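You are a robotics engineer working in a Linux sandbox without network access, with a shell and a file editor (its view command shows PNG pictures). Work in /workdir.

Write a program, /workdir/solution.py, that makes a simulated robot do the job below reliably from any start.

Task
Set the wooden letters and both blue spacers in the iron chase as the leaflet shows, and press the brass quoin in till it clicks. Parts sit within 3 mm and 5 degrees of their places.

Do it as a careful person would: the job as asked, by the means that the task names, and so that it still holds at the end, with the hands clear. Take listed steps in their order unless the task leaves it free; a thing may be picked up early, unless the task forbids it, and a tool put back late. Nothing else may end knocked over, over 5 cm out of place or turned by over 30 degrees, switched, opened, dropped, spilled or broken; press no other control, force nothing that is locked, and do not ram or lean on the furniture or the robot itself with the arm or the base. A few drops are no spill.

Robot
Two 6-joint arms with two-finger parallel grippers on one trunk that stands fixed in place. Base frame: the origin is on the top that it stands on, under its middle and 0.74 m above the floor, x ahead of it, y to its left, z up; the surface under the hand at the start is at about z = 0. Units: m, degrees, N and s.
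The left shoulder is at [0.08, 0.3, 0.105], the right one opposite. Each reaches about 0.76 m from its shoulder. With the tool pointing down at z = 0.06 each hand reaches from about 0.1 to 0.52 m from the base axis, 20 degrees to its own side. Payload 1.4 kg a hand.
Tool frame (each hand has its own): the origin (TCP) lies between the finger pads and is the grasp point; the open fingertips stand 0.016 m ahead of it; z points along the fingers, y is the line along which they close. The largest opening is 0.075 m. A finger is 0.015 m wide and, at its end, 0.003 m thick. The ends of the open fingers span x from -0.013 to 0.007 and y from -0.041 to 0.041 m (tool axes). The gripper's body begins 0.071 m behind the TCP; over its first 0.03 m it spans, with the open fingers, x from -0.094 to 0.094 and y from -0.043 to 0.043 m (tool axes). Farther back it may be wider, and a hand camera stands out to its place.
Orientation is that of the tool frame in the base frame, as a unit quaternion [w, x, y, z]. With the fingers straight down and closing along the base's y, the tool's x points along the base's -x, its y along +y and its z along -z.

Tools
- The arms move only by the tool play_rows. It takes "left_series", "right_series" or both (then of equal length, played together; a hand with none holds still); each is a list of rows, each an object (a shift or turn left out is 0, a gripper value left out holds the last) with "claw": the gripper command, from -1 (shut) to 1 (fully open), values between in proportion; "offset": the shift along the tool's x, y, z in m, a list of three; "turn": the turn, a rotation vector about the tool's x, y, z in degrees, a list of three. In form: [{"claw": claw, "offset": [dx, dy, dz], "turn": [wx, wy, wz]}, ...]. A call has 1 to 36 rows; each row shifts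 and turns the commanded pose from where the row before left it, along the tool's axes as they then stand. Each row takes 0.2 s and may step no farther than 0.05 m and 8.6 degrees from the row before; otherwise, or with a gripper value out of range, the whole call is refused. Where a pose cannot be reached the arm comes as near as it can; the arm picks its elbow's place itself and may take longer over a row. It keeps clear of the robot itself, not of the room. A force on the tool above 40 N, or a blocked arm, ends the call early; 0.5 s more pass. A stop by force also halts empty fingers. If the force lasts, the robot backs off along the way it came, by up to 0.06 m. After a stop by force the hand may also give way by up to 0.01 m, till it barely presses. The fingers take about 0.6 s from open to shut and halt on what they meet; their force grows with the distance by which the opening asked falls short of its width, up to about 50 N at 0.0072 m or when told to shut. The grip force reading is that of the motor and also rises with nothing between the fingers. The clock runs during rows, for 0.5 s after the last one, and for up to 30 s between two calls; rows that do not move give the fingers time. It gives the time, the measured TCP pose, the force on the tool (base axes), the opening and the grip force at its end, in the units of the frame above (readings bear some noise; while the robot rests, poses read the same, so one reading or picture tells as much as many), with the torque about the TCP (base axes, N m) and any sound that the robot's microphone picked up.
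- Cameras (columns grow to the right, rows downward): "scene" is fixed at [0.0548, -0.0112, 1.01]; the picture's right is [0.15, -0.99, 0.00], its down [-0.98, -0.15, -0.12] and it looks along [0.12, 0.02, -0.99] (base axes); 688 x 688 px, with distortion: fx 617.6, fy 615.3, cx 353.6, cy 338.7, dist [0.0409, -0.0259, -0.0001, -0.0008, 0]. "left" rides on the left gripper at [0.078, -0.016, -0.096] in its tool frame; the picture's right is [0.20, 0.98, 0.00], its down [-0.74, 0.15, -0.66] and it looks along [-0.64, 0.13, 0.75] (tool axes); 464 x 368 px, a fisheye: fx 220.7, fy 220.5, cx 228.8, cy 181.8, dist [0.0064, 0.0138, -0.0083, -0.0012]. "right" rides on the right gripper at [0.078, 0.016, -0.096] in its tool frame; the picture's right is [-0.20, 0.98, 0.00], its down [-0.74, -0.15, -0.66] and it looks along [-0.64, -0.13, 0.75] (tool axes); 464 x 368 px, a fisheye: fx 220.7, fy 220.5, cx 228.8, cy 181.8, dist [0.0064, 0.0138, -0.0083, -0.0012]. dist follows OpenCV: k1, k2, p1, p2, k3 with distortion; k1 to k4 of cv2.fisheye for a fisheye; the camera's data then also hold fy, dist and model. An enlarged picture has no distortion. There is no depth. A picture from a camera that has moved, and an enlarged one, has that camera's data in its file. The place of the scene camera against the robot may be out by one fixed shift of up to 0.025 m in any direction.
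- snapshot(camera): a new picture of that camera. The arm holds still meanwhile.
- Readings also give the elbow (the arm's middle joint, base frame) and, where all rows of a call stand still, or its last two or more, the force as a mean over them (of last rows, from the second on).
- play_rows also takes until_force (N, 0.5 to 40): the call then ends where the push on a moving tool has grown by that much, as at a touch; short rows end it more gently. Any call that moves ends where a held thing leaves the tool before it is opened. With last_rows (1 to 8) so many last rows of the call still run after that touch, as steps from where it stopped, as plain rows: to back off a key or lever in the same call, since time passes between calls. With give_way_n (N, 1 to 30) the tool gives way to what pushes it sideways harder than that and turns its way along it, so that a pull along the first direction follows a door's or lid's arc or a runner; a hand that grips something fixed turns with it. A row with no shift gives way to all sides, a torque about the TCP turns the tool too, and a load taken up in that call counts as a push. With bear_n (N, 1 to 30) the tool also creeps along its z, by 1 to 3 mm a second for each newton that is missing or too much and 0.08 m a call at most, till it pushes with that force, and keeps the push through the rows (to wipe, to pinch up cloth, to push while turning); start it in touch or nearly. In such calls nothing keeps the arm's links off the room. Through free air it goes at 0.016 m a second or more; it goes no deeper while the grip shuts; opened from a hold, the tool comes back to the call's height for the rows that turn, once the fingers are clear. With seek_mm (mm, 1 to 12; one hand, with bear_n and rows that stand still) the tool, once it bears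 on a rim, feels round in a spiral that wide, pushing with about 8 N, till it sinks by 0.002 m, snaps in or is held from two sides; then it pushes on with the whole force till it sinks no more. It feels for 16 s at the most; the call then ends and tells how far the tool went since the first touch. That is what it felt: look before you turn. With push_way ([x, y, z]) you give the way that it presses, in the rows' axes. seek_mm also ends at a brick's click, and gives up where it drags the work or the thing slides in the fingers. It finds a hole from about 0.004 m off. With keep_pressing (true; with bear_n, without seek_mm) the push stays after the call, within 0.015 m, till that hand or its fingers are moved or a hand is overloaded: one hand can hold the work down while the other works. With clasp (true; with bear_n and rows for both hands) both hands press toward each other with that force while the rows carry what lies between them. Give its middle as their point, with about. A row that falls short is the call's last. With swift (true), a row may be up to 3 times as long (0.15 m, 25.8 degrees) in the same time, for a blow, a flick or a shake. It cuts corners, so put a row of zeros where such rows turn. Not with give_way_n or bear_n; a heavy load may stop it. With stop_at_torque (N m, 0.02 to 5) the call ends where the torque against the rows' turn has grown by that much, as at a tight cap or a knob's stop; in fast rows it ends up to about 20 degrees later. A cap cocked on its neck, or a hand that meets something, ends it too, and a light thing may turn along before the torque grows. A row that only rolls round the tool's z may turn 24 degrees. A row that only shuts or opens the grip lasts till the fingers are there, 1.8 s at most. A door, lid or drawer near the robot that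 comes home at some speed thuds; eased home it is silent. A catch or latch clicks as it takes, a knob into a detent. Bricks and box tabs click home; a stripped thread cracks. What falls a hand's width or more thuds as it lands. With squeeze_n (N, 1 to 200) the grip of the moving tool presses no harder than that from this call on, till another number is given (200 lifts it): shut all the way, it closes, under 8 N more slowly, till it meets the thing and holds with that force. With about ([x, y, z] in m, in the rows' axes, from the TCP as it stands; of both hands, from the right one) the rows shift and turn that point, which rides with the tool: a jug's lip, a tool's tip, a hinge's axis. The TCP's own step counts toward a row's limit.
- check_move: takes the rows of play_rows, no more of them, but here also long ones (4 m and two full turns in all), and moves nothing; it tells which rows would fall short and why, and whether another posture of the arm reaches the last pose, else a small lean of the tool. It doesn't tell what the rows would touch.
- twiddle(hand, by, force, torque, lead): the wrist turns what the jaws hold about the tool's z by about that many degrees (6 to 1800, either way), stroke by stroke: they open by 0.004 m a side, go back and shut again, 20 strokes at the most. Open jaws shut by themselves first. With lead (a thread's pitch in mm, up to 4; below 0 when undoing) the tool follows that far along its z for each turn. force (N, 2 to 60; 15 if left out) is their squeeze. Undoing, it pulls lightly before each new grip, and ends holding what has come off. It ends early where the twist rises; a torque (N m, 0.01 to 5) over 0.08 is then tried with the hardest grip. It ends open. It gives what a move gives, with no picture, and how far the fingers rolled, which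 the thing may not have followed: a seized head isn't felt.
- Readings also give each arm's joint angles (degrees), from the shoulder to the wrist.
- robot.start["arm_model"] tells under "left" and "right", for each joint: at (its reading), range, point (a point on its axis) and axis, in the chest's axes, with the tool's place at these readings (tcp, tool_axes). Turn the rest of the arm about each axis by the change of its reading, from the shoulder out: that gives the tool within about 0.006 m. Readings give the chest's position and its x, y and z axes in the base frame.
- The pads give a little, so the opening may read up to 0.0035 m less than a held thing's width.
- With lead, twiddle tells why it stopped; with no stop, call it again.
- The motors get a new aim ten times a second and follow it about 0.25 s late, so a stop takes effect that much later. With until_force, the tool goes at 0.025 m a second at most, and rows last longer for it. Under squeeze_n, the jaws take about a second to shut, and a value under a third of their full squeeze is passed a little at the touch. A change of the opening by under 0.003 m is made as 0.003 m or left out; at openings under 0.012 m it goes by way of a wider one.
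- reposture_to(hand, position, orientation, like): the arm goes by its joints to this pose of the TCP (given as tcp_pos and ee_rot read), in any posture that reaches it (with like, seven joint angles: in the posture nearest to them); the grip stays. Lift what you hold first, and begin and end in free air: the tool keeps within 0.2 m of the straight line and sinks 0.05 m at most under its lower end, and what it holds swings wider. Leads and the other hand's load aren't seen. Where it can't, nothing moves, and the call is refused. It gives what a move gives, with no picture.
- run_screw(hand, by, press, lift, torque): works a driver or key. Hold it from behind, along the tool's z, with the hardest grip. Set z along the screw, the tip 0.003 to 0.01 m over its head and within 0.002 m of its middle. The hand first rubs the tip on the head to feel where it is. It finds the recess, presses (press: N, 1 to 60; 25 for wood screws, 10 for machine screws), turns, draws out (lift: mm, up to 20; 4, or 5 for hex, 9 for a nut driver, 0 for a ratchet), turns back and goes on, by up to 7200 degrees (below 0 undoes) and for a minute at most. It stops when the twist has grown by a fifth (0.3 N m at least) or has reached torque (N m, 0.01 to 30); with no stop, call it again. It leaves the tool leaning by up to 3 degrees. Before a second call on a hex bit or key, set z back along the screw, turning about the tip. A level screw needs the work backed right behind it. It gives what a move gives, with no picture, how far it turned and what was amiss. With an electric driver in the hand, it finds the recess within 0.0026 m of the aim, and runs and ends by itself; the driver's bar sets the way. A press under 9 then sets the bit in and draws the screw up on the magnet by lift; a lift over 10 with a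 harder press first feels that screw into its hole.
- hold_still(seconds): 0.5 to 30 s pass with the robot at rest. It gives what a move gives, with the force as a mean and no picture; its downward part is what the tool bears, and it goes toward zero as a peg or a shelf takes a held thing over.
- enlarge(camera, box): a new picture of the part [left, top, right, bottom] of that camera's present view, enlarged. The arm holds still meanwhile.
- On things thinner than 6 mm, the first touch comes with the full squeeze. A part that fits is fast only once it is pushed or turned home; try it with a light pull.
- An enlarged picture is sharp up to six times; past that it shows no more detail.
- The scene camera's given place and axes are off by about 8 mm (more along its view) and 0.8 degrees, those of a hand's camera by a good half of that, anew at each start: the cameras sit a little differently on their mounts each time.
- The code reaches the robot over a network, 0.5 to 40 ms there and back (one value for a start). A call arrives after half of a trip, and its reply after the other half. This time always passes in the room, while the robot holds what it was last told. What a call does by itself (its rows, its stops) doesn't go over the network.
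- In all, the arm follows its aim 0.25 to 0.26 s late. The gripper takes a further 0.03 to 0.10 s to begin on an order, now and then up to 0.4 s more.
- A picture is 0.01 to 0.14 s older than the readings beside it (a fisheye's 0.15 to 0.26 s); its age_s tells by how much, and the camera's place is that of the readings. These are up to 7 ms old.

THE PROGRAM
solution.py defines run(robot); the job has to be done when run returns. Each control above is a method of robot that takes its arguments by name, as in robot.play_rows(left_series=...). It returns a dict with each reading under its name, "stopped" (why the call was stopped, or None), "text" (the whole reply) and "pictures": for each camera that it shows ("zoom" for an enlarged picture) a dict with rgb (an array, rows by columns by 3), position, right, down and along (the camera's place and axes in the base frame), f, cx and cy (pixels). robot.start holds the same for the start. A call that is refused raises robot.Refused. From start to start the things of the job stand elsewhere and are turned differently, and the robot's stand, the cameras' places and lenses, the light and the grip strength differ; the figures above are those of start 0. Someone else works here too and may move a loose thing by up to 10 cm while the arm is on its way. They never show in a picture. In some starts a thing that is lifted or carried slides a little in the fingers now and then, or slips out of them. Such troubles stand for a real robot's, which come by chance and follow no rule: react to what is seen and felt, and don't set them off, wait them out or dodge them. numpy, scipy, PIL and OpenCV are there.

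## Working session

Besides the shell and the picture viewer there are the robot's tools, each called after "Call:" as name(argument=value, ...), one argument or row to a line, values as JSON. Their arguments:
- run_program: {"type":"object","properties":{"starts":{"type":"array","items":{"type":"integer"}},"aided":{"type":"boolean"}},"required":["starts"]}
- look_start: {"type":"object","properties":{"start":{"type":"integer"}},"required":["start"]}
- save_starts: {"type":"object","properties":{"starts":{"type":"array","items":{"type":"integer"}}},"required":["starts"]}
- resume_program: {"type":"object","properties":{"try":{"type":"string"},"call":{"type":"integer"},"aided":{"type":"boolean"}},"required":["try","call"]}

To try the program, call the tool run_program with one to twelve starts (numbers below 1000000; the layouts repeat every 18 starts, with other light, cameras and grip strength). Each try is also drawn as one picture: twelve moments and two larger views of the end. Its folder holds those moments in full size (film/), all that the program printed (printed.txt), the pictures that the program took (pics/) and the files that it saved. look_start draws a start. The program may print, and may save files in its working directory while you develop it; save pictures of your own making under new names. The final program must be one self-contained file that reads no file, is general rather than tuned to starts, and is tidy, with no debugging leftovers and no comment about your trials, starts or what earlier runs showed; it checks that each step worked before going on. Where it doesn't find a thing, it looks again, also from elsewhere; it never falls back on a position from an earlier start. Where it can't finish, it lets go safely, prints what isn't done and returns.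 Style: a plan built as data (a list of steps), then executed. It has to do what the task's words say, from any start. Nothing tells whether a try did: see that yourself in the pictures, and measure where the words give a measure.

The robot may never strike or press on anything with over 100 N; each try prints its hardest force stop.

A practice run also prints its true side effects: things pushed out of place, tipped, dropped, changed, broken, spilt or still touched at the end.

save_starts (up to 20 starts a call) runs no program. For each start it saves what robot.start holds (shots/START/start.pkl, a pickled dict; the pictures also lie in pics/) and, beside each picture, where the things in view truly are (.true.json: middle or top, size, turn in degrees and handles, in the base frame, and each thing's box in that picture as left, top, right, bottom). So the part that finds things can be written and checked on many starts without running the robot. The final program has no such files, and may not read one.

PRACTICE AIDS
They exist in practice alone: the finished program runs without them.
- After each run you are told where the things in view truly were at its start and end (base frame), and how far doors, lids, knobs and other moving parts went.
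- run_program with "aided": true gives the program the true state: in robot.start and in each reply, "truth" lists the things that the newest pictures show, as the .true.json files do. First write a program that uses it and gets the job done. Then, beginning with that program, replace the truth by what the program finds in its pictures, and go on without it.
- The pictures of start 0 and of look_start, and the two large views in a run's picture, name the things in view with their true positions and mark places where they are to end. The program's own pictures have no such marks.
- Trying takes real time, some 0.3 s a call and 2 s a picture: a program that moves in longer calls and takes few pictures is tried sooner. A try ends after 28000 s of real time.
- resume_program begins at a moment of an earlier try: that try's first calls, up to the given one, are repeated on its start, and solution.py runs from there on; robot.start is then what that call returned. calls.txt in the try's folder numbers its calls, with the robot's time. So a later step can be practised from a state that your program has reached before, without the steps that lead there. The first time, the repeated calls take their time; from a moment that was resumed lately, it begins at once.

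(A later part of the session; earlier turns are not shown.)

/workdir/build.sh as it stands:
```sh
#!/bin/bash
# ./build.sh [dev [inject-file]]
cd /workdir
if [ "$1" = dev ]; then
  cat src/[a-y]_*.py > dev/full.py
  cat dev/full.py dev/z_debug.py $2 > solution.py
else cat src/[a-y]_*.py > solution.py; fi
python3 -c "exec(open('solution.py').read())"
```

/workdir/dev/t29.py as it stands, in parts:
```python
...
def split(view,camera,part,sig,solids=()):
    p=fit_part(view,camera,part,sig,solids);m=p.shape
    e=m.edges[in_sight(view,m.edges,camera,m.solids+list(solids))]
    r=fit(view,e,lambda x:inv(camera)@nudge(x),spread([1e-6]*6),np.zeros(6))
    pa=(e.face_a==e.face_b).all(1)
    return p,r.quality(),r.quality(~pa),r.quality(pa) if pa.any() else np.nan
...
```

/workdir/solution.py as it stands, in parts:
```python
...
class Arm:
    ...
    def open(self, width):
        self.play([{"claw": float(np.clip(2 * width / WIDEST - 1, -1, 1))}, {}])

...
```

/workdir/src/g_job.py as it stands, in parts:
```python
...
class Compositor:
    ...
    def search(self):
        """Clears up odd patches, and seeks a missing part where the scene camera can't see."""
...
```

```bash
cd /workdir && ./build.sh && cp solution.py /tmp/final_v7.py && rm -rf /tmp/src_v7 && cp -r src /tmp/src_v7 && md5sum solution.py && awk 'length>120' solution.py | wc -l; python3 -m pyflakes solution.py 2>&1 | head; python3 - <<'EOF'
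import ast,re,collections
s=open('/workdir/solution.py').read();t=ast.parse(s)
names=set()
for n in ast.walk(t):
    if isinstance(n,(ast.FunctionDef,ast.ClassDef)):names.add(n.name)
    if isinstance(n,ast.Assign):
        for x in n.targets:
            for y in ast.walk(x):
                if isinstance(y,ast.Name):names.add(y.id)
                if isinstance(y,ast.Attribute):names.add(y.attr)
print([n for n in names if len(re.findall(r'\b'+n+r'\b',s))<2])
print(re.findall(r'open\(|pickle|truth|start \d',s))
EOF
sed -n 1,30p solution.py
```

```text
92175d40936b5c3f05d4a4f5e82d18b1  solution.py
0
python3.13: No module named pyflakes
['__getitem__', 'run', '__add__', '__len__']
['open(', 'open(', 'open(', 'open(', 'open(', 'open(', 'open(', 'open(', 'open(']
"""Sets FRAGILE in the iron chase, as the leaflet shows, and locks it with the quoin."""
from contextlib import suppress
from dataclasses import dataclass, replace
from functools import cache, partial
from itertools import product

import cv2
import numpy as np
from scipy.spatial.transform import Rotation

MM = 0.001
DEG = np.pi / 180
UP = np.array([0.0, 0.0, 1.0])
YAWS = np.arange(0, 360, 30) * DEG
CIRCLE = np.c_[np.cos(YAWS), np.sin(YAWS)]


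# ------------------------------------------------------------------ poses

def pose(position=(0, 0, 0), turn=(0, 0, 0)):
    """A 4 x 4 pose from a position and a rotation vector or matrix."""
    turn = np.asarray(turn, float)
    T = np.eye(4)
    T[:3, :3] = turn if turn.ndim == 2 else cv2.Rodrigues(turn)[0]
    T[:3, 3] = position
    return T


def flat(x, y, yaw, z=0.0):
    return pose((x, y, z), (0, 0, yaw))
```

Call:
run_program(
  starts=[1012,1013,1014,1015,1016,1017],
)

```text
start 1012: the program ran to its end; ended at 732 s after 582 calls; force stops 0; side effects: none; picture: runs/049_start1012/film.png
truly, at the start (base frame, m): blue spacer middle [0.309, -0.024, 0.01], turned 151.0 degrees; letter e block middle [0.454, 0.184, 0.012], turned 64.0 degrees; letter l block middle [0.13, 0.082, 0.012], turned -93.0 degrees; letter i block middle [0.123, -0.159, 0.012], turned 105.0 degrees; letter g block middle [0.296, 0.154, 0.012], turned -143.0 degrees; letter a block middle [0.201, -0.257, 0.012], turned 3.0 degrees; letter r block middle [0.306, -0.154, 0.012], turned -74.0 degrees; letter f block middle [0.104, 0.004, 0.012], turned -50.0 degrees; blue spacer middle [0.333, -0.233, 0.01], turned 62.0 degrees; spring quoin middle [0.377, -0.096, 0.01], turned -91.0 degrees; bearing cap middle [0.392, 0.32, 0.008], turned -93.0 degrees; paper fence middle [0.377, 0.26, 0.008], turned -90.0 degrees; bearing cap middle [0.392, 0.38, 0.008], turned -93.0 degrees; bearing block middle [0.298, 0.32, 0.018], turned -88.0 degrees; thumb nut middle [0.292, 0.255, 0.008], turned -90.0 degrees; bearing block middle [0.298, 0.38, 0.018], turned -88.0 degrees
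truly, at the end (base frame, m): blue spacer middle [0.227, -0.147, 0.016], turned 90.0 degrees; letter e block middle [0.227, 0.006, 0.018], turned -90.0 degrees; letter l block middle [0.227, -0.014, 0.018], turned -90.0 degrees; letter i block middle [0.227, -0.03, 0.018], turned -90.0 degrees; letter g block middle [0.227, -0.05, 0.018], turned -90.0 degrees; letter a block middle [0.227, -0.078, 0.018], turned -90.0 degrees; letter r block middle [0.227, -0.105, 0.018], turned -90.0 degrees; letter f block middle [0.227, -0.127, 0.018], turned -90.0 degrees; blue spacer middle [0.227, 0.028, 0.016], turned 90.0 degrees; spring quoin middle [0.227, -0.169, 0.016], turned -90.0 degrees; bearing block middle [0.206, 0.38, 0.018], turned -92.0 degrees; bearing block middle [0.298, 0.38, 0.018], turned -88.0 degrees; bearing block middle [0.206, 0.32, 0.018], turned -92.0 degrees; bearing block middle [0.298, 0.32, 0.018], turned -88.0 degrees; bearing cap middle [0.392, 0.38, 0.008], turned -93.0 degrees; thumb nut middle [0.207, 0.255, 0.008], turned -90.0 degrees
Done.

start 1013: the program ran to its end; ended at 1021 s after 707 calls; force stops 0; side effects: none; picture: runs/049_start1013/film.png
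truly, at the start (base frame, m): blue spacer middle [0.135, 0.197, 0.01], turned 162.0 degrees; letter e block middle [0.302, 0.343, 0.012], turned 100.0 degrees; letter l block middle [0.326, -0.164, 0.012], turned 140.0 degrees; letter i block middle [0.348, 0.129, 0.012], turned -50.0 degrees; letter g block middle [0.182, 0.112, 0.012], turned -62.0 degrees; letter a block middle [0.187, 0.195, 0.012], turned 15.0 degrees; letter r block middle [0.159, 0.031, 0.012], turned 92.0 degrees; letter f block middle [0.403, 0.402, 0.012], turned -119.0 degrees; blue spacer middle [0.373, -0.017, 0.01], turned 17.0 degrees; spring quoin middle [0.295, -0.042, 0.01], turned 82.0 degrees; paper fence middle [0.427, 0.46, 0.008], turned -90.0 degrees; thumb nut middle [0.342, 0.455, 0.008], turned -90.0 degrees; leaflet middle [0.583, 0.167, 0.133], turned -84.0 degrees; thumb nut middle [0.257, 0.455, 0.008], turned -90.0 degrees; bearing block middle [0.348, 0.52, 0.018], turned -88.0 degrees; bearing cap middle [0.442, 0.52, 0.008], turned -93.0 degrees
truly, at the end (base frame, m): blue spacer middle [0.277, 0.053, 0.016], turned -90.0 degrees; letter e block middle [0.277, 0.206, 0.018], turned -90.0 degrees; letter l block middle [0.277, 0.186, 0.018], turned -90.0 degrees; letter i block middle [0.277, 0.17, 0.018], turned -90.0 degrees; letter g block middle [0.277, 0.15, 0.018], turned -90.0 degrees; letter a block middle [0.277, 0.122, 0.018], turned -90.0 degrees; letter r block middle [0.277, 0.095, 0.018], turned -90.0 degrees; letter f block middle [0.277, 0.073, 0.018], turned -90.0 degrees; blue spacer middle [0.277, 0.228, 0.016], turned -90.0 degrees; spring quoin middle [0.277, 0.031, 0.016], turned 90.0 degrees; thumb nut middle [0.257, 0.455, 0.008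], turned -90.0 degrees; thumb nut middle [0.342, 0.455, 0.008], turned -90.0 degrees; bearing cap middle [0.442, 0.52, 0.008], turned -93.0 degrees; paper fence middle [0.427, 0.46, 0.008], turned -90.0 degrees
set the G in place 5: the G is not where it was
set the G in place 5: the G has shifted in the fingers
Done.

start 1014: the program ran to its end; ended at 645 s after 487 calls; force stops 0; side effects: none; picture: runs/049_start1014/film.png
truly, at the start (base frame, m): blue spacer middle [0.388, 0.019, 0.01], turned 19.0 degrees; letter e block middle [0.233, -0.163, 0.012], turned 48.0 degrees; letter l block middle [0.324, 0.196, 0.012], turned -38.0 degrees; letter i block middle [0.355, -0.108, 0.012], turned -151.0 degrees; letter g block middle [0.399, 0.111, 0.012], turned -71.0 degrees; letter a block middle [0.171, -0.015, 0.012], turned -23.0 degrees; letter r block middle [0.29, -0.207, 0.012], turned 70.0 degrees; letter f block middle [0.373, 0.281, 0.012], turned 19.0 degrees; blue spacer middle [0.44, -0.072, 0.01], turned 82.0 degrees; spring quoin middle [0.28, -0.27, 0.01], turned -164.0 degrees; paper fence middle [0.427, 0.36, 0.008], turned -90.0 degrees; thumb nut middle [0.342, 0.355, 0.008], turned -90.0 degrees; bearing block middle [0.348, 0.42, 0.018], turned -88.0 degrees; bearing cap middle [0.442, 0.42, 0.008], turned -93.0 degrees; thumb nut middle [0.257, 0.355, 0.008], turned -90.0 degrees; bearing block middle [0.256, 0.42, 0.018], turned -92.0 degrees
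truly, at the end (base frame, m): blue spacer middle [0.277, 0.128, 0.016], turned -90.0 degrees; letter e block middle [0.277, 0.106, 0.018], turned -90.0 degrees; letter l block middle [0.277, 0.086, 0.018], turned -90.0 degrees; letter i block middle [0.277, 0.07, 0.018], turned -90.0 degrees; letter g block middle [0.277, 0.05, 0.018], turned -90.0 degrees; letter a block middle [0.277, 0.022, 0.018], turned -90.0 degrees; letter r block middle [0.277, -0.005, 0.018], turned -90.0 degrees; letter f block middle [0.277, -0.026, 0.018], turned -89.0 degrees; blue spacer middle [0.277, -0.046, 0.016], turned 91.0 degrees; spring quoin middle [0.277, -0.069, 0.016], turned -90.0 degrees; bearing block middle [0.256, 0.48, 0.018], turned -92.0 degrees; bearing block middle [0.256, 0.42, 0.018], turned -92.0 degrees; bearing block middle [0.348, 0.48, 0.018], turned -88.0 degrees; bearing block middle [0.348, 0.42, 0.018], turned -88.0 degrees; thumb nut middle [0.257, 0.355, 0.008], turned -90.0 degrees; thumb nut middle [0.342, 0.355, 0.008], turned -90.0 degrees
Done.

start 1015: the program ran to its end; ended at 633 s after 481 calls; force stops 0; side effects: none; picture: runs/049_start1015/film.png
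truly, at the start (base frame, m): blue spacer middle [0.302, 0.012, 0.01], turned -76.0 degrees; letter e block middle [0.276, 0.255, 0.012], turned -119.0 degrees; letter l block middle [0.273, -0.299, 0.012], turned -76.0 degrees; letter i block middle [0.335, 0.341, 0.012], turned 131.0 degrees; letter g block middle [0.396, 0.244, 0.012], turned 114.0 degrees; letter a block middle [0.343, -0.182, 0.012], turned 48.0 degrees; letter r block middle [0.353, 0.157, 0.012], turned -6.0 degrees; letter f block middle [0.389, 0.071, 0.012], turned 158.0 degrees; blue spacer middle [0.361, 0.017, 0.01], turned 116.0 degrees; spring quoin middle [0.288, -0.108, 0.01], turned -111.0 degrees; paper fence middle [0.377, 0.41, 0.008], turned -90.0 degrees; thumb nut middle [0.292, 0.405, 0.008], turned -90.0 degrees; bearing cap middle [0.392, 0.47, 0.008], turned -93.0 degrees; bearing block middle [0.298, 0.47, 0.018], turned -88.0 degrees; thumb nut middle [0.207, 0.405, 0.008], turned -90.0 degrees; bearing cap middle [0.392, 0.53, 0.008], turned -93.0 degrees
truly, at the end (base frame, m): blue spacer middle [0.227, 0.004, 0.016], turned -90.0 degrees; letter e block middle [0.227, 0.156, 0.018], turned -90.0 degrees; letter l block middle [0.227, 0.136, 0.018], turned -90.0 degrees; letter i block middle [0.227, 0.12, 0.018], turned 90.0 degrees; letter g block middle [0.227, 0.1, 0.018], turned -90.0 degrees; letter a block middle [0.227, 0.072, 0.018], turned -90.0 degrees; letter r block middle [0.227, 0.045, 0.018], turned -90.0 degrees; letter f block middle [0.227, 0.024, 0.018], turned -90.0 degrees; blue spacer middle [0.227, 0.178, 0.016], turned 90.0 degrees; spring quoin middle [0.227, -0.019, 0.016], turned -90.0 degrees; bearing block middle [0.206, 0.47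, 0.018], turned -92.0 degrees; bearing block middle [0.298, 0.47, 0.018], turned -88.0 degrees; thumb nut middle [0.207, 0.405, 0.008], turned -90.0 degrees; thumb nut middle [0.292, 0.405, 0.008], turned -90.0 degrees; bearing cap middle [0.392, 0.47, 0.008], turned -93.0 degrees; paper fence middle [0.377, 0.41, 0.008], turned -90.0 degrees
Done.

start 1016: the program ran to its end; ended at 776 s after 547 calls; force stops 0; side effects: none; picture: runs/049_start1016/film.png
truly, at the start (base frame, m): blue spacer middle [0.088, 0.1, 0.01], turned 138.0 degrees; letter e block middle [0.458, 0.308, 0.012], turned 72.0 degrees; letter l block middle [0.381, -0.203, 0.012], turned 80.0 degrees; letter i block middle [0.193, -0.084, 0.012], turned 30.0 degrees; letter g block middle [0.341, 0.187, 0.012], turned -44.0 degrees; letter a block middle [0.194, 0.168, 0.012], turned 129.0 degrees; letter r block middle [0.198, -0.022, 0.012], turned 111.0 degrees; letter f block middle [0.263, 0.223, 0.012], turned 135.0 degrees; blue spacer middle [0.262, -0.197, 0.01], turned 6.0 degrees; spring quoin middle [0.377, -0.297, 0.01], turned -20.0 degrees; paper fence middle [0.427, 0.36, 0.008], turned -90.0 degrees; thumb nut middle [0.342, 0.355, 0.008], turned -90.0 degrees; bearing block middle [0.348, 0.42, 0.018], turned -88.0 degrees; bearing cap middle [0.442, 0.42, 0.008], turned -93.0 degrees; thumb nut middle [0.257, 0.355, 0.008], turned -90.0 degrees; bearing block middle [0.256, 0.42, 0.018], turned -92.0 degrees
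truly, at the end (base frame, m): blue spacer middle [0.277, 0.128, 0.016], turned 90.0 degrees; letter e block middle [0.277, 0.106, 0.018], turned -90.0 degrees; letter l block middle [0.277, 0.086, 0.018], turned -90.0 degrees; letter i block middle [0.277, 0.07, 0.018], turned -90.0 degrees; letter g block middle [0.277, 0.05, 0.018], turned -90.0 degrees; letter a block middle [0.277, 0.022, 0.018], turned -90.0 degrees; letter r block middle [0.277, -0.005, 0.018], turned -90.0 degrees; letter f block middle [0.277, -0.026, 0.018], turned -90.0 degrees; blue spacer middle [0.277, -0.046, 0.016], turned 90.0 degrees; spring quoin middle [0.277, -0.069, 0.016], turned 90.0 degrees; bearing block middle [0.256, 0.48, 0.018], turned -92.0 degrees; bearing block middle [0.256, 0.42, 0.018], turned -92.0 degrees; bearing block middle [0.348, 0.48, 0.018], turned -88.0 degrees; bearing block middle [0.348, 0.42, 0.018], turned -88.0 degrees; thumb nut middle [0.257, 0.355, 0.008], turned -90.0 degrees; thumb nut middle [0.342, 0.355, 0.008], turned -90.0 degrees
set the L in place 3: the L is not where it was
Done.

start 1017: the program ran to its end; ended at 701 s after 530 calls; force stops 0; side effects: none; picture: runs/049_start1017/film.png
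truly, at the start (base frame, m): blue spacer middle [0.407, -0.009, 0.01], turned -130.0 degrees; letter e block middle [0.129, -0.082, 0.012], turned -138.0 degrees; letter l block middle [0.177, 0.086, 0.012], turned 10.0 degrees; letter i block middle [0.091, 0.127, 0.012], turned 146.0 degrees; letter g block middle [0.336, 0.226, 0.012], turned -170.0 degrees; letter a block middle [0.359, 0.119, 0.012], turned 126.0 degrees; letter r block middle [0.229, -0.219, 0.012], turned 150.0 degrees; letter f block middle [0.2, 0.007, 0.012], turned -19.0 degrees; blue spacer middle [0.174, -0.155, 0.01], turned -173.0 degrees; spring quoin middle [0.26, -0.317, 0.01], turned -19.0 degrees; paper fence middle [0.427, 0.36, 0.008], turned -90.0 degrees; thumb nut middle [0.342, 0.355, 0.008], turned -90.0 degrees; bearing block middle [0.348, 0.42, 0.018], turned -88.0 degrees; bearing cap middle [0.442, 0.42, 0.008], turned -93.0 degrees; thumb nut middle [0.257, 0.355, 0.008], turned -90.0 degrees; bearing block middle [0.256, 0.42, 0.018], turned -92.0 degrees
truly, at the end (base frame, m): blue spacer middle [0.277, 0.128, 0.016], turned -90.0 degrees; letter e block middle [0.277, 0.106, 0.018], turned -90.0 degrees; letter l block middle [0.277, 0.086, 0.018], turned -90.0 degrees; letter i block middle [0.277, 0.07, 0.018], turned 90.0 degrees; letter g block middle [0.277, 0.05, 0.018], turned -90.0 degrees; letter a block middle [0.277, 0.022, 0.018], turned -90.0 degrees; letter r block middle [0.277, -0.005, 0.018], turned -90.0 degrees; letter f block middle [0.277, -0.026, 0.018], turned -90.0 degrees; blue spacer middle [0.277, -0.046, 0.016], turned 90.0 degrees; spring quoin middle [0.277, -0.069, 0.016], turned -90.0 degrees; bearing block middle [0.256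, 0.48, 0.018], turned -92.0 degrees; bearing block middle [0.256, 0.42, 0.018], turned -92.0 degrees; bearing block middle [0.348, 0.48, 0.018], turned -88.0 degrees; bearing block middle [0.348, 0.42, 0.018], turned -88.0 degrees; thumb nut middle [0.257, 0.355, 0.008], turned -90.0 degrees; thumb nut middle [0.342, 0.355, 0.008], turned -90.0 degrees
Done.
```

Call:
run_program(
  starts=[1018,1019,1020,1021,1022,1023],
)

```text
start 1018: the program ran to its end; ended at 1680 s after 1069 calls; force stops 0; side effects: none; picture: runs/050_start1018/film.png
truly, at the start (base frame, m): blue spacer middle [0.312, 0.128, 0.01], turned -25.0 degrees; letter e block middle [0.109, -0.062, 0.012], turned -56.0 degrees; letter l block middle [0.374, -0.214, 0.012], turned -173.0 degrees; letter i block middle [0.216, -0.201, 0.012], turned 148.0 degrees; letter g block middle [0.374, 0.215, 0.012], turned -51.0 degrees; letter a block middle [0.177, 0.15, 0.012], turned 10.0 degrees; letter r block middle [0.354, -0.071, 0.012], turned 154.0 degrees; letter f block middle [0.176, -0.081, 0.012], turned -155.0 degrees; blue spacer middle [0.282, -0.025, 0.01], turned 109.0 degrees; spring quoin middle [0.165, -0.201, 0.01], turned -134.0 degrees; paper fence middle [0.377, 0.31, 0.008], turned -90.0 degrees; bearing cap middle [0.392, 0.37, 0.008], turned -93.0 degrees; thumb nut middle [0.292, 0.305, 0.008], turned -90.0 degrees; bearing block middle [0.298, 0.37, 0.018], turned -88.0 degrees; bearing cap middle [0.392, 0.43, 0.008], turned -93.0 degrees; bearing block middle [0.298, 0.43, 0.018], turned -88.0 degrees
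truly, at the end (base frame, m): blue spacer middle [0.227, -0.096, 0.016], turned 90.0 degrees; letter e block middle [0.227, 0.056, 0.018], turned -90.0 degrees; letter l block middle [0.227, 0.036, 0.018], turned -90.0 degrees; letter i block middle [0.227, 0.02, 0.018], turned 90.0 degrees; letter g block middle [0.227, 0.0, 0.018], turned -90.0 degrees; letter a block middle [0.227, -0.028, 0.018], turned -90.0 degrees; letter r block middle [0.227, -0.055, 0.018], turned -90.0 degrees; letter f block middle [0.227, -0.076, 0.018], turned -90.0 degrees; blue spacer middle [0.227, 0.078, 0.016], turned -90.0 degrees; spring quoin middle [0.227, -0.119, 0.016], turned 89.0 degrees
set the spacer in place 1: the spacer is not where it was
set the quoin in place 10: the quoin is not where it was
set the quoin in place 10: the quoin is not where it was
set the quoin in place 10: the right arm stopped: stopped in row 8 (right hand): the held thing left the tool; the commanded pose is now the measured one
Done.

start 1019: the program ran to its end; ended at 758 s after 520 calls; force stops 0; side effects: none; picture: runs/050_start1019/film.png
truly, at the start (base frame, m): blue spacer middle [0.185, 0.051, 0.01], turned 34.0 degrees; letter e block middle [0.203, 0.117, 0.012], turned 74.0 degrees; letter l block middle [0.141, -0.189, 0.012], turned -159.0 degrees; letter i block middle [0.421, 0.094, 0.012], turned -134.0 degrees; letter g block middle [0.366, 0.128, 0.012], turned -21.0 degrees; letter a block middle [0.226, -0.191, 0.012], turned 160.0 degrees; letter r block middle [0.149, -0.081, 0.012], turned 34.0 degrees; letter f block middle [0.378, 0.226, 0.012], turned -173.0 degrees; blue spacer middle [0.312, -0.212, 0.01], turned 157.0 degrees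; spring quoin middle [0.288, -0.367, 0.01], turned -46.0 degrees; paper fence middle [0.427, 0.31, 0.008], turned -90.0 degrees; thumb nut middle [0.342, 0.305, 0.008], turned -90.0 degrees; bearing block middle [0.348, 0.37, 0.018], turned -88.0 degrees; bearing cap middle [0.442, 0.37, 0.008], turned -93.0 degrees; bearing block middle [0.348, 0.43, 0.018], turned -88.0 degrees; thumb nut middle [0.257, 0.305, 0.008], turned -90.0 degrees
truly, at the end (base frame, m): blue spacer middle [0.277, 0.078, 0.016], turned -90.0 degrees; letter e block middle [0.277, 0.056, 0.018], turned -90.0 degrees; letter l block middle [0.277, 0.036, 0.018], turned -90.0 degrees; letter i block middle [0.277, 0.02, 0.018], turned -90.0 degrees; letter g block middle [0.277, 0.0, 0.018], turned -90.0 degrees; letter a block middle [0.277, -0.028, 0.018], turned -90.0 degrees; letter r block middle [0.277, -0.055, 0.018], turned -90.0 degrees; letter f block middle [0.277, -0.076, 0.018], turned -90.0 degrees; blue spacer middle [0.277, -0.096, 0.016], turned -90.0 degrees; spring quoin middle [0.277, -0.119, 0.016], turned 90.0 degrees
Done.

start 1020: the program ran to its end; ended at 805 s after 592 calls; force stops 0; side effects: none; picture: runs/050_start1020/film.png
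truly, at the start (base frame, m): blue spacer middle [0.311, 0.173, 0.01], turned 34.0 degrees; letter e block middle [0.298, 0.028, 0.012], turned 117.0 degrees; letter l block middle [0.132, -0.049, 0.012], turned -42.0 degrees; letter i block middle [0.173, -0.187, 0.012], turned -16.0 degrees; letter g block middle [0.39, 0.216, 0.012], turned 75.0 degrees; letter a block middle [0.276, 0.337, 0.012], turned -30.0 degrees; letter r block middle [0.375, 0.07, 0.012], turned -176.0 degrees; letter f block middle [0.279, 0.276, 0.012], turned -37.0 degrees; blue spacer middle [0.321, -0.173, 0.01], turned -157.0 degrees; spring quoin middle [0.334, -0.052, 0.01], turned 74.0 degrees; paper fence middle [0.377, 0.41, 0.008], turned -90.0 degrees; thumb nut middle [0.292, 0.405, 0.008], turned -90.0 degrees; bearing cap middle [0.392, 0.47, 0.008], turned -93.0 degrees; bearing block middle [0.298, 0.47, 0.018], turned -88.0 degrees; leaflet middle [0.559, 0.119, 0.133], turned -97.0 degrees; thumb nut middle [0.207, 0.405, 0.008], turned -90.0 degrees
truly, at the end (base frame, m): blue spacer middle [0.227, 0.178, 0.016], turned -90.0 degrees; letter e block middle [0.227, 0.156, 0.018], turned -90.0 degrees; letter l block middle [0.227, 0.136, 0.018], turned -90.0 degrees; letter i block middle [0.227, 0.12, 0.018], turned 90.0 degrees; letter g block middle [0.227, 0.1, 0.018], turned -90.0 degrees; letter a block middle [0.227, 0.072, 0.018], turned -90.0 degrees; letter r block middle [0.227, 0.045, 0.018], turned -90.0 degrees; letter f block middle [0.227, 0.023, 0.018], turned -91.0 degrees; blue spacer middle [0.227, 0.003, 0.016], turned -91.0 degrees; spring quoin middle [0.227, -0.019, 0.016], turned 89.0 degrees; bearing block middle [0.206, 0.53, 0.018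], turned -92.0 degrees; bearing block middle [0.206, 0.47, 0.018], turned -92.0 degrees; bearing block middle [0.298, 0.53, 0.018], turned -88.0 degrees; bearing block middle [0.298, 0.47, 0.018], turned -88.0 degrees; thumb nut middle [0.207, 0.405, 0.008], turned -90.0 degrees; thumb nut middle [0.292, 0.405, 0.008], turned -90.0 degrees
set the R in place 7: the right hand did not get to its place
set the quoin in place 10: the right arm stopped: stopped in row 8 (right hand): the held thing left the tool; the commanded pose is now the measured one
Done.

start 1021: the program ran to its end; ended at 730 s after 516 calls; force stops 0; side effects: none; picture: runs/050_start1021/film.png
truly, at the start (base frame, m): blue spacer middle [0.193, 0.041, 0.01], turned 143.0 degrees; letter e block middle [0.467, 0.09, 0.012], turned -20.0 degrees; letter l block middle [0.212, -0.171, 0.012], turned 3.0 degrees; letter i block middle [0.212, -0.011, 0.012], turned 114.0 degrees; letter g block middle [0.455, 0.241, 0.012], turned -27.0 degrees; letter a block middle [0.138, 0.198, 0.012], turned 105.0 degrees; letter r block middle [0.417, -0.026, 0.012], turned 68.0 degrees; letter f block middle [0.337, 0.141, 0.012], turned 174.0 degrees; blue spacer middle [0.254, -0.208, 0.01], turned 15.0 degrees; spring quoin middle [0.363, 0.047, 0.01], turned 78.0 degrees; paper fence middle [0.427, 0.46, 0.008], turned -90.0 degrees; thumb nut middle [0.342, 0.455, 0.008], turned -90.0 degrees; thumb nut middle [0.257, 0.455, 0.008], turned -90.0 degrees; bearing block middle [0.348, 0.52, 0.018], turned -88.0 degrees; bearing cap middle [0.442, 0.52, 0.008], turned -93.0 degrees; leaflet middle [0.613, 0.124, 0.133], turned -92.0 degrees
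truly, at the end (base frame, m): blue spacer middle [0.277, 0.228, 0.016], turned -90.0 degrees; letter e block middle [0.277, 0.206, 0.018], turned -90.0 degrees; letter l block middle [0.277, 0.186, 0.018], turned -90.0 degrees; letter i block middle [0.277, 0.17, 0.018], turned 90.0 degrees; letter g block middle [0.277, 0.15, 0.018], turned -90.0 degrees; letter a block middle [0.277, 0.122, 0.018], turned -90.0 degrees; letter r block middle [0.277, 0.095, 0.018], turned -90.0 degrees; letter f block middle [0.277, 0.074, 0.018], turned -90.0 degrees; blue spacer middle [0.277, 0.054, 0.016], turned 90.0 degrees; spring quoin middle [0.277, 0.031, 0.016], turned 90.0 degrees; bearing block middle [0.256, 0.58, 0.018], turned -92.0 degrees; bearing block middle [0.256, 0.52, 0.018], turned -92.0 degrees; thumb nut middle [0.257, 0.455, 0.008], turned -90.0 degrees; bearing block middle [0.348, 0.58, 0.018], turned -88.0 degrees; bearing block middle [0.348, 0.52, 0.018], turned -88.0 degrees; thumb nut middle [0.342, 0.455, 0.008], turned -90.0 degrees
set the L in place 3: the L is not where it was
Done.

start 1022: the program ran to its end; ended at 727 s after 592 calls; force stops 0; side effects: none; picture: runs/050_start1022/film.png
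truly, at the start (base frame, m): blue spacer middle [0.411, 0.003, 0.01], turned -53.0 degrees; letter e block middle [0.417, 0.321, 0.012], turned 46.0 degrees; letter l block middle [0.338, -0.225, 0.012], turned 152.0 degrees; letter i block middle [0.057, -0.094, 0.012], turned -2.0 degrees; letter g block middle [0.43, 0.243, 0.012], turned 55.0 degrees; letter a block middle [0.308, 0.266, 0.012], turned -119.0 degrees; letter r block middle [0.251, -0.121, 0.012], turned -131.0 degrees; letter f block middle [0.172, 0.339, 0.012], turned 74.0 degrees; blue spacer middle [0.347, -0.142, 0.01], turned -61.0 degrees; spring quoin middle [0.153, 0.061, 0.01], turned 154.0 degrees; paper fence middle [0.427, 0.41, 0.008], turned -90.0 degrees; thumb nut middle [0.342, 0.405, 0.008], turned -90.0 degrees; bearing block middle [0.348, 0.47, 0.018], turned -88.0 degrees; thumb nut middle [0.257, 0.405, 0.008], turned -90.0 degrees; bearing cap middle [0.442, 0.47, 0.008], turned -93.0 degrees; bearing block middle [0.256, 0.47, 0.018], turned -92.0 degrees
truly, at the end (base frame, m): blue spacer middle [0.277, 0.178, 0.016], turned -90.0 degrees; letter e block middle [0.277, 0.156, 0.018], turned -90.0 degrees; letter l block middle [0.277, 0.136, 0.018], turned -90.0 degrees; letter i block middle [0.277, 0.12, 0.018], turned -90.0 degrees; letter g block middle [0.277, 0.1, 0.018], turned -90.0 degrees; letter a block middle [0.277, 0.072, 0.018], turned -90.0 degrees; letter r block middle [0.277, 0.045, 0.018], turned -90.0 degrees; letter f block middle [0.277, 0.024, 0.018], turned -90.0 degrees; blue spacer middle [0.277, 0.004, 0.016], turned -90.0 degrees; spring quoin middle [0.277, -0.019, 0.016], turned 91.0 degrees; thumb nut middle [0.257, 0.405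, 0.008], turned -90.0 degrees; thumb nut middle [0.342, 0.405, 0.008], turned -90.0 degrees; paper fence middle [0.427, 0.41, 0.008], turned -90.0 degrees
set the E in place 2: the E is not where it was
Done.

start 1023: the program ran to its end; ended at 703 s after 525 calls; force stops 0; side effects: none; picture: runs/050_start1023/film.png
truly, at the start (base frame, m): blue spacer middle [0.113, 0.165, 0.01], turned -111.0 degrees; letter e block middle [0.183, 0.025, 0.012], turned -86.0 degrees; letter l block middle [0.378, -0.138, 0.012], turned 58.0 degrees; letter i block middle [0.366, 0.061, 0.012], turned 87.0 degrees; letter g block middle [0.217, 0.212, 0.012], turned 31.0 degrees; letter a block middle [0.408, 0.245, 0.012], turned -111.0 degrees; letter r block middle [0.422, 0.034, 0.012], turned -124.0 degrees; letter f block middle [0.352, 0.005, 0.012], turned -120.0 degrees; blue spacer middle [0.206, -0.106, 0.01], turned 56.0 degrees; spring quoin middle [0.261, -0.195, 0.01], turned 161.0 degrees; paper fence middle [0.427, 0.36, 0.008], turned -90.0 degrees; thumb nut middle [0.342, 0.355, 0.008], turned -90.0 degrees; bearing block middle [0.348, 0.42, 0.018], turned -88.0 degrees; bearing cap middle [0.442, 0.42, 0.008], turned -93.0 degrees; thumb nut middle [0.257, 0.355, 0.008], turned -90.0 degrees; bearing block middle [0.256, 0.42, 0.018], turned -92.0 degrees
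truly, at the end (base frame, m): blue spacer middle [0.277, -0.046, 0.016], turned -90.0 degrees; letter e block middle [0.277, 0.106, 0.018], turned -90.0 degrees; letter l block middle [0.277, 0.086, 0.018], turned -90.0 degrees; letter i block middle [0.277, 0.07, 0.018], turned 90.0 degrees; letter g block middle [0.277, 0.05, 0.018], turned -90.0 degrees; letter a block middle [0.277, 0.022, 0.018], turned -90.0 degrees; letter r block middle [0.277, -0.005, 0.018], turned -90.0 degrees; letter f block middle [0.277, -0.026, 0.018], turned -90.0 degrees; blue spacer middle [0.277, 0.128, 0.016], turned 90.0 degrees; spring quoin middle [0.277, -0.069, 0.016], turned -90.0 degrees; bearing block middle [0.256, 0.48, 0.018], turned -92.0 degrees; bearing block middle [0.256, 0.42, 0.018], turned -92.0 degrees; bearing block middle [0.348, 0.48, 0.018], turned -88.0 degrees; thumb nut middle [0.257, 0.355, 0.008], turned -90.0 degrees; bearing block middle [0.348, 0.42, 0.018], turned -88.0 degrees; thumb nut middle [0.342, 0.355, 0.008], turned -90.0 degrees
set the L in place 3: the L is not where it was
Done.
```

View /workdir/runs/049_start1013/film.png

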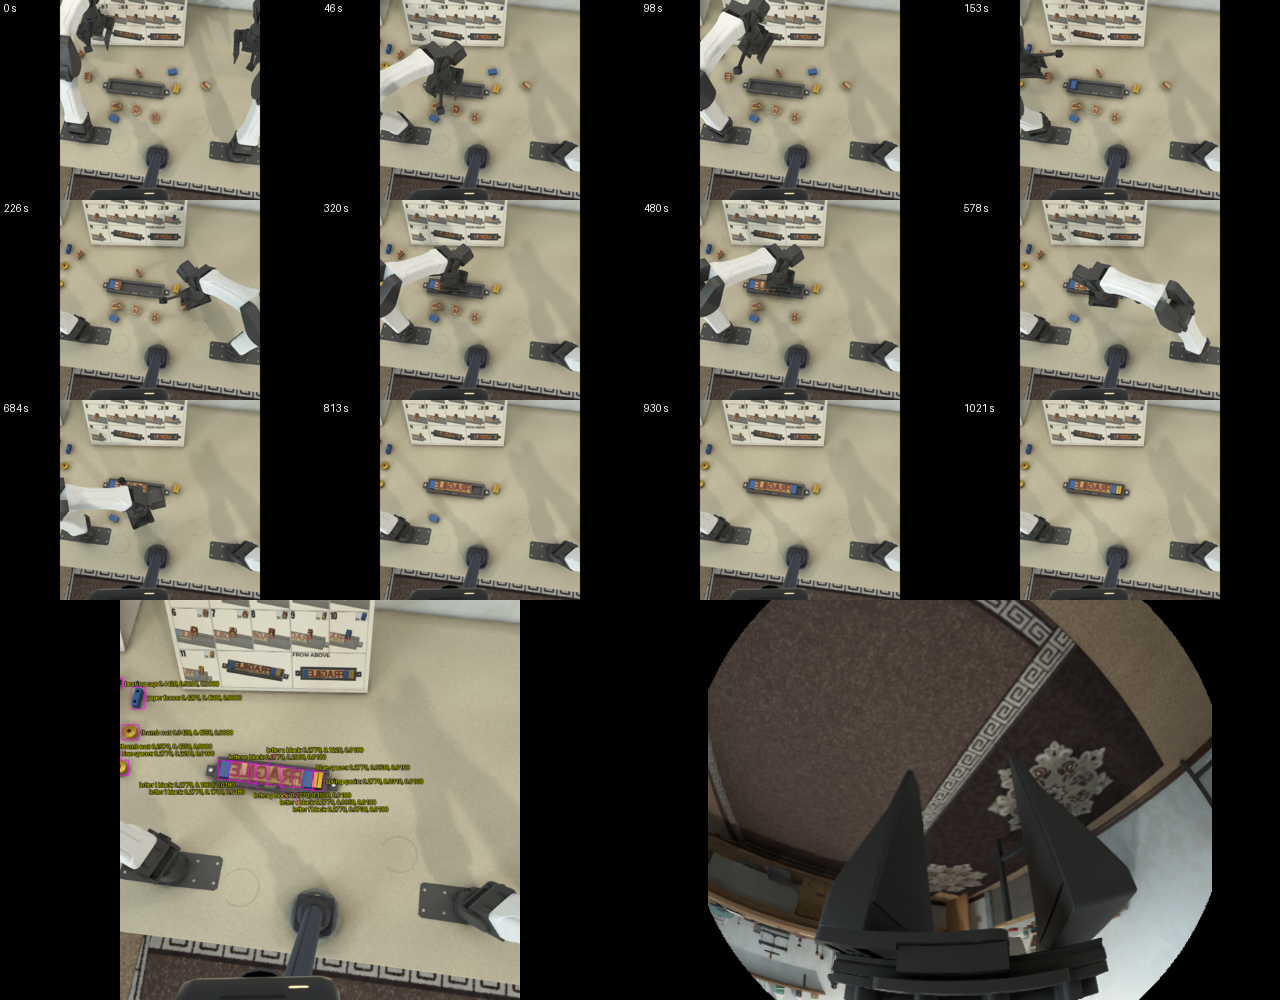

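View /workdir/runs/050_start1018/film.png

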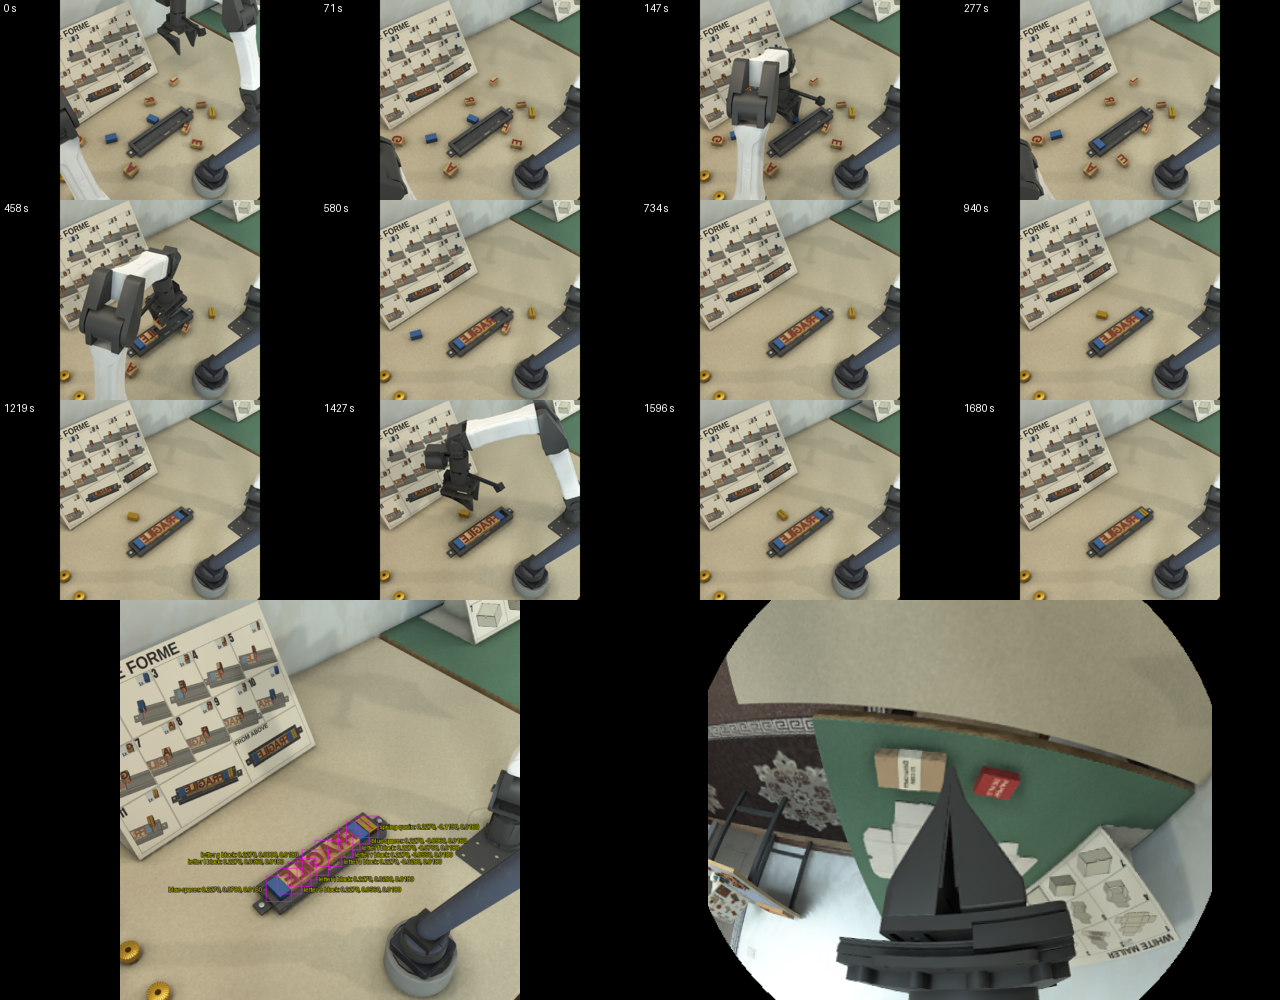

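```bash
cd /workdir && head -5 runs/050_start1018/calls.txt | cut -c1-200; python3 - <<'EOF'
import re
L=open('runs/050_start1018/calls.txt').read().split('\n')
out=[]
for l in L:
    if 'scene' in l and 'snapshot' in l or re.search('left the tool|click|snap[^s]|thud',l): out.append(l[:60])
print(len(out));print('\n'.join(out))
EOF
grep -c -iE "click|snap[^s]" runs/049_*/calls.txt runs/050_*/calls.txt; ls runs/050_start1018/pics | wc -l
```

```text
1 0.1 s enlarge
2 0.2 s enlarge
3 1.0 s reposture_to
4 3.2 s play_rows
5 6.9 s play_rows
0

runs/049_start1012/calls.txt:0
runs/049_start1013/calls.txt:0
runs/049_start1014/calls.txt:0
runs/049_start1015/calls.txt:0
runs/049_start1016/calls.txt:0
runs/049_start1017/calls.txt:0
runs/050_start1018/calls.txt:0
runs/050_start1019/calls.txt:0
runs/050_start1020/calls.txt:0
runs/050_start1021/calls.txt:0
runs/050_start1022/calls.txt:0
runs/050_start1023/calls.txt:0
652
```

```bash
cd /workdir && ls runs/050_start1018/pics | grep png | awk -F_ '{printf "%s%s ", $1, substr($2,1,1)}' | fold -w 200 | tail -7; cat runs/050_start1018/pics/*_zoom.json | head -c 700; echo; awk '$2>730 && ($4=="enlarge")' runs/050_start1018/calls.txt | awk '{printf "%s:%s ", $1,$2}' | fold -w 200
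```

```text
 1108r 110l 1120s 1121z 113l 116l 120l 122l 124l 134s 135z 142l 144l 146l 150l 153l 155l 157l 160l 162l 171s 172z 179l 181l 183l 186l 206l 208l 210l 219s 220z 221z 227l 230l 232l 235l 238l 240l 242l 2
44l 247l 256s 257z 263r 265r 267r 270r 274r 276r 278r 280r 282r 284r 286r 288r 290r 292r 300s 301z 306r 308r 310r 313r 317r 319r 321r 323r 325r 327r 329r 331r 333r 341s 342z 348l 350l 352l 355l 359l 3
61l 363l 365l 367l 376s 377z 383l 385l 387l 390l 394l 396l 398l 400l 402l 410s 411z 416r 418r 420r 423r 426r 428r 430r 433r 435r 442s 443z 448r 450r 452r 455r 458r 460r 462r 464r 466r 474s 475z 481l 4
83l 485l 487l 491l 494l 496l 498l 506s 507z 508z 513r 515r 517r 520r 523r 525r 527r 529r 531r 533r 541s 542z 548l 550l 552l 554l 563s 564z 565z 566z 572r 596r 606l 608l 610l 618s 619z 620z 621z 627r 6
51r 661l 663l 665l 667l 669l 671l 673l 676l 679l 681l 683l 691s 692z 693z 694z 700l 704l 713r 717r 722r 724r 726r 729r 732r 734r 736r 743s 744z 745z 746z 751r 760l 764l 768l 773l 775l 777l 779l 782l 7
86l 788l 790l 798s 799z 800z 801z 806r 815l 819l 823l 833r 835r 837r 839r 847s 848z 849z 850z 855r 865l 869l 878r 888l 890l 892l 894l 897l 900l 902l 904l 912s 913z 914z 915z 920r 929l 933l 942r 947r 9
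49r 951r 954r 973r 975r 977r 979r 986s 987z 988z 989z 994r {"position": [0.3195, 0.2781, 0.2141], "right": [-0.2059, 0.9785, -0.012], "down": [0.7413, 0.164, 0.6508], "along": [0.6389, 0.1251, -0.7591], "f": 436.1, "cx": 223.2, "cy": 209.9, "age_s": 0.189}{"position": [0.3202, -0.2779, 0.2221], "right": [0.2062, 0.9785, 0.0099], "down": [0.744, -0.1633, 0.6479], "along": [0.6356, -0.1262, -0.7616], "f": 436.1, "cx": 223.2, "cy": 209.9, "age_s": 0.237}{"position": [-0.1776, 0.3444, 0.7415], "right": [-0.6789, -0.7342, 0.0], "down": [-0.5297, 0.4898, -0.6925], "along": [0.5084, -0.4701, -0.7214], "f": 2155.9, "cx": 368.3, "cy": 57.6, "age_s": 0.049}{"position": [-0.1776, 0.3444, 0.7415], "right": [-0.6789, -0.7342, 0.0], "down": [-0.5297, 0.4898, -0.6
499:733.7 520:775.5 521:775.8 522:775.9 574:847.2 575:847.5 576:847.6 646:940.3 647:940.6 648:940.7 697:1029.2 698:1029.4 699:1029.5 751:1127.6 752:1127.8 753:1128.0 799:1218.9 800:1219.2 801:1219.3 8
63:1350.1 864:1350.3 865:1350.5 936:1467.9 937:1468.2 938:1468.3 1014:1596.4 1015:1596.6 1047:1640.4 1069:1679.6 
```

```bash
cd /workdir && python3 - <<'EOF'
import cv2,glob,numpy as np
ns=[508,566,621,694,746,801,850,915,989,669,724,775,833,888,947,673,729,779,837,892,951]
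ims=[]
for n in ns:
    f=glob.glob(f'runs/050_start1018/pics/{n:03d}_*.png')[0];im=cv2.imread(f)
    if 'zoom' not in f: im=im[80:260,140:320]
    im=cv2.resize(im,(220,220),interpolation=cv2.INTER_CUBIC);cv2.putText(im,str(n),(4,18),0,0.6,(0,255,255),2);ims.append(im)
ims=ims[:9]+[ims[0]*0]*3+ims[9:]
cv2.imwrite('pics/a.png',np.vstack([np.hstack(ims[i:i+6]) for i in range(0,24,6)]))
EOF
ls runs/050_start1018/pics | grep png | sort -n | tail -32 | tr '\n' ' '
```

```text
988_zoom.png 989_zoom.png 994_right.png 1003_left.png 1012_right.png 1016_right.png 1026_left.png 1028_left.png 1030_left.png 1033_left.png 1053_left.png 1055_left.png 1057_left.png 1065_scene.png 1066_zoom.png 1067_zoom.png 1072_right.png 1074_right.png 1076_right.png 1079_right.png 1083_right.png 1085_right.png 1087_right.png 1089_right.png 1091_right.png 1098_scene.png 1099_zoom.png 1104_right.png 1106_right.png 1108_right.png 1120_scene.png 1121_zoom.png 
```

View /workdir/pics/a.png

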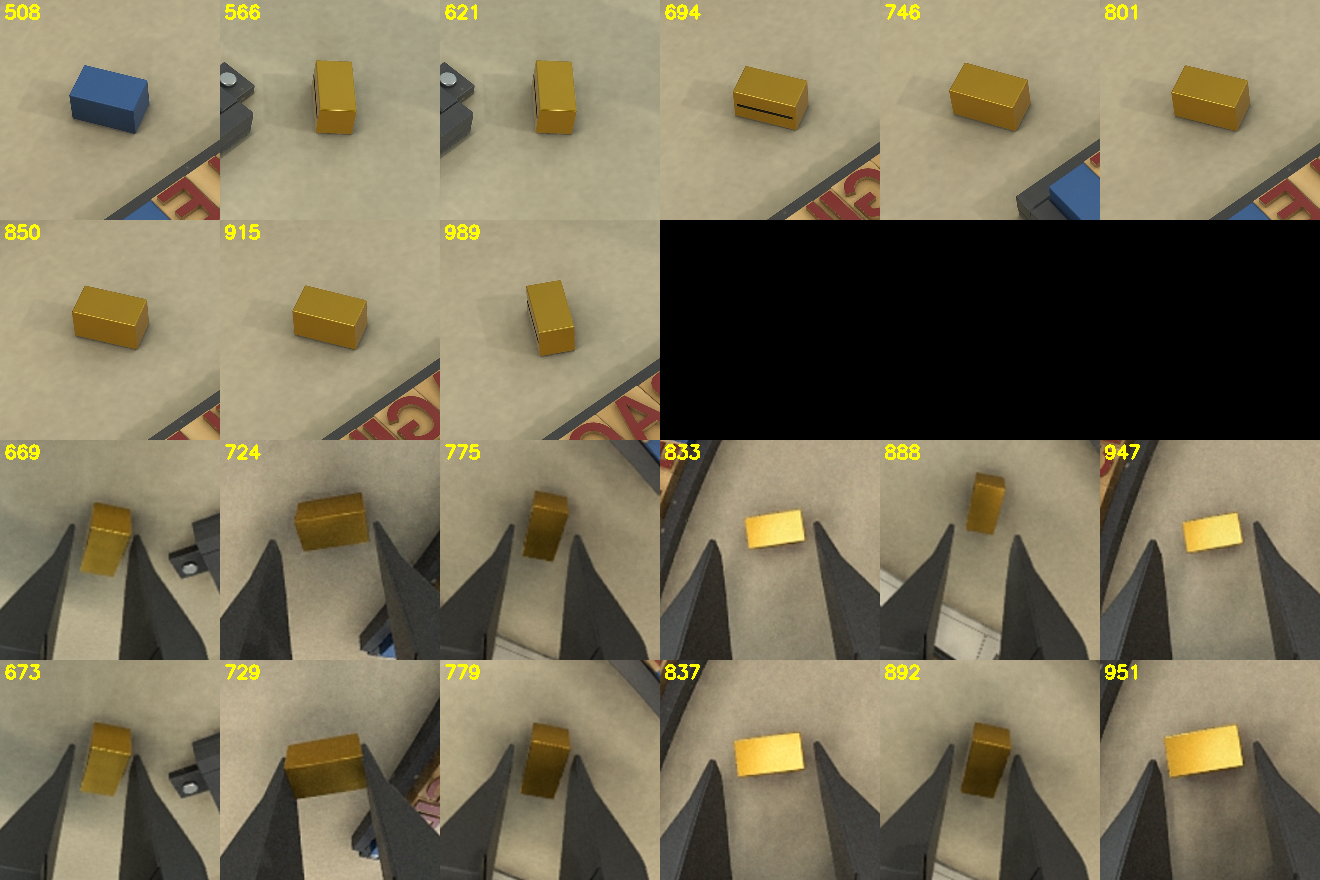

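```bash
cd /workdir && ls runs/050_start1018/pics | grep png | sort -n | head -40 | tr '\n' ' '; cat dev/t61.py; python3 - <<'EOF'
import cv2,glob,numpy as np
ns=[548,550,552,554,572,596,700,704,713,717,732,734,736,751,760,764,768,806,815,819,823,855,865,869]
ims=[]
for n in ns:
    f=glob.glob(f'runs/050_start1018/pics/{n:03d}_*.png')[0];im=cv2.imread(f)
    if 'zoom' not in f: im=im[80:240,150:310]
    im=cv2.resize(im,(220,220),interpolation=cv2.INTER_CUBIC);cv2.putText(im,str(n),(4,18),0,0.6,(0,255,255),2);ims.append(im)
cv2.imwrite('pics/a.png',np.vstack([np.hstack(ims[i:i+6]) for i in range(0,24,6)]))
EOF
```

```text
000_left.png 000_right.png 000_scene.png 001_zoom.png 002_zoom.png 012_scene.png 013_zoom.png 014_scene.png 015_zoom.png 016_zoom.png 017_zoom.png 018_zoom.png 019_zoom.png 020_zoom.png 022_zoom.png 023_zoom.png 024_zoom.png 025_zoom.png 026_zoom.png 027_zoom.png 028_zoom.png 030_zoom.png 031_zoom.png 032_zoom.png 033_zoom.png 034_zoom.png 035_zoom.png 037_zoom.png 038_zoom.png 039_zoom.png 040_zoom.png 041_zoom.png 042_zoom.png 043_zoom.png 045_zoom.png 046_zoom.png 047_zoom.png 054_left.png 057_left.png 061_left.png exec(open('/workdir/dev/lib.py').read())
import json,re
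run='044_start1011'
n=int([re.match(r'\[ *(\d+)',l).group(1) for l in open(f'runs/{run}/dbg.txt') if 'PLAN 2 ' in l][0])
job=state(run,n);b=job.bench;pl=job.planner
def pic(name):
    m=json.load(open(f'runs/043_start1011/pics/{name}.json'));m=m.get('camera',m) if isinstance(m.get('camera'),dict) else m
    return dict(m,rgb=cv2.imread(f'runs/043_start1011/pics/{name}.png')[...,::-1])
lift=b.top.shot.camera[2,3]-b.top.shot.view.given[2,3]
b.loose=[p for p in b.loose if p.kind!='L']
meta=b.top.shot.view.picture
def setup(k):
    b.loose=[p for p in b.loose if p.kind!='L']
    v=View(dict(meta,rgb=cv2.imread(f'runs/043_start1011/pics/{k}_scene.png')[...,::-1]))
    b.top=TopView(Shot(v,raised(v.given,lift)))
    cells=[c for c,kinds in b.top.patches(b.top.covered(b.parts,2*MM)) if c[:,0].mean()<0.25 and abs(c[:,1].mean())<0.2 and 'L' in kinds][0]
    p=identify(b.top.shot,cells,[rests('L')[1]])[0]
    return p
if __name__=='__main__':
  for k in 251,576:
    p=setup(k)
    for flip in 0,1:
        q=p.turned((0,np.pi*flip,0)).set_on(*p.centre[:2])
        b.loose=[x for x in b.loose if x.kind!='L']+[q];b.map_clutter()
        print(k,flip,q.centre,'face',q.pose[:3,2].round(2))
        rest=max(rests('L'),key=lambda r:r.pose[2,:3]@q.pose[2,:3])
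        seats=[raised(s,3*MM) for s in b.seats('L',b.row_end()+WIDTHS['L']/2+GAP)]
        for after,options in ways_on(rest):
            goals=pl.stopovers(q,after,seats)
            m=pl.best_move(q,options,goals,Move(np.inf))
            takes=sorted((round(g.cost+pl.strain(a,q.pose@g.tool,g.opening,q),1),a.side[0],g.axis) for g in options[:60] for a in job.arms)[:3]
            print('  after',rolls_left(after),len(options),'goals',len(goals),'best goal',round(goals[0][0],1) if goals else None,'move',round(m.cost,1),m.arm and (m.arm.side,m.goal[:3,3].round(3)),'takes',takes)
```

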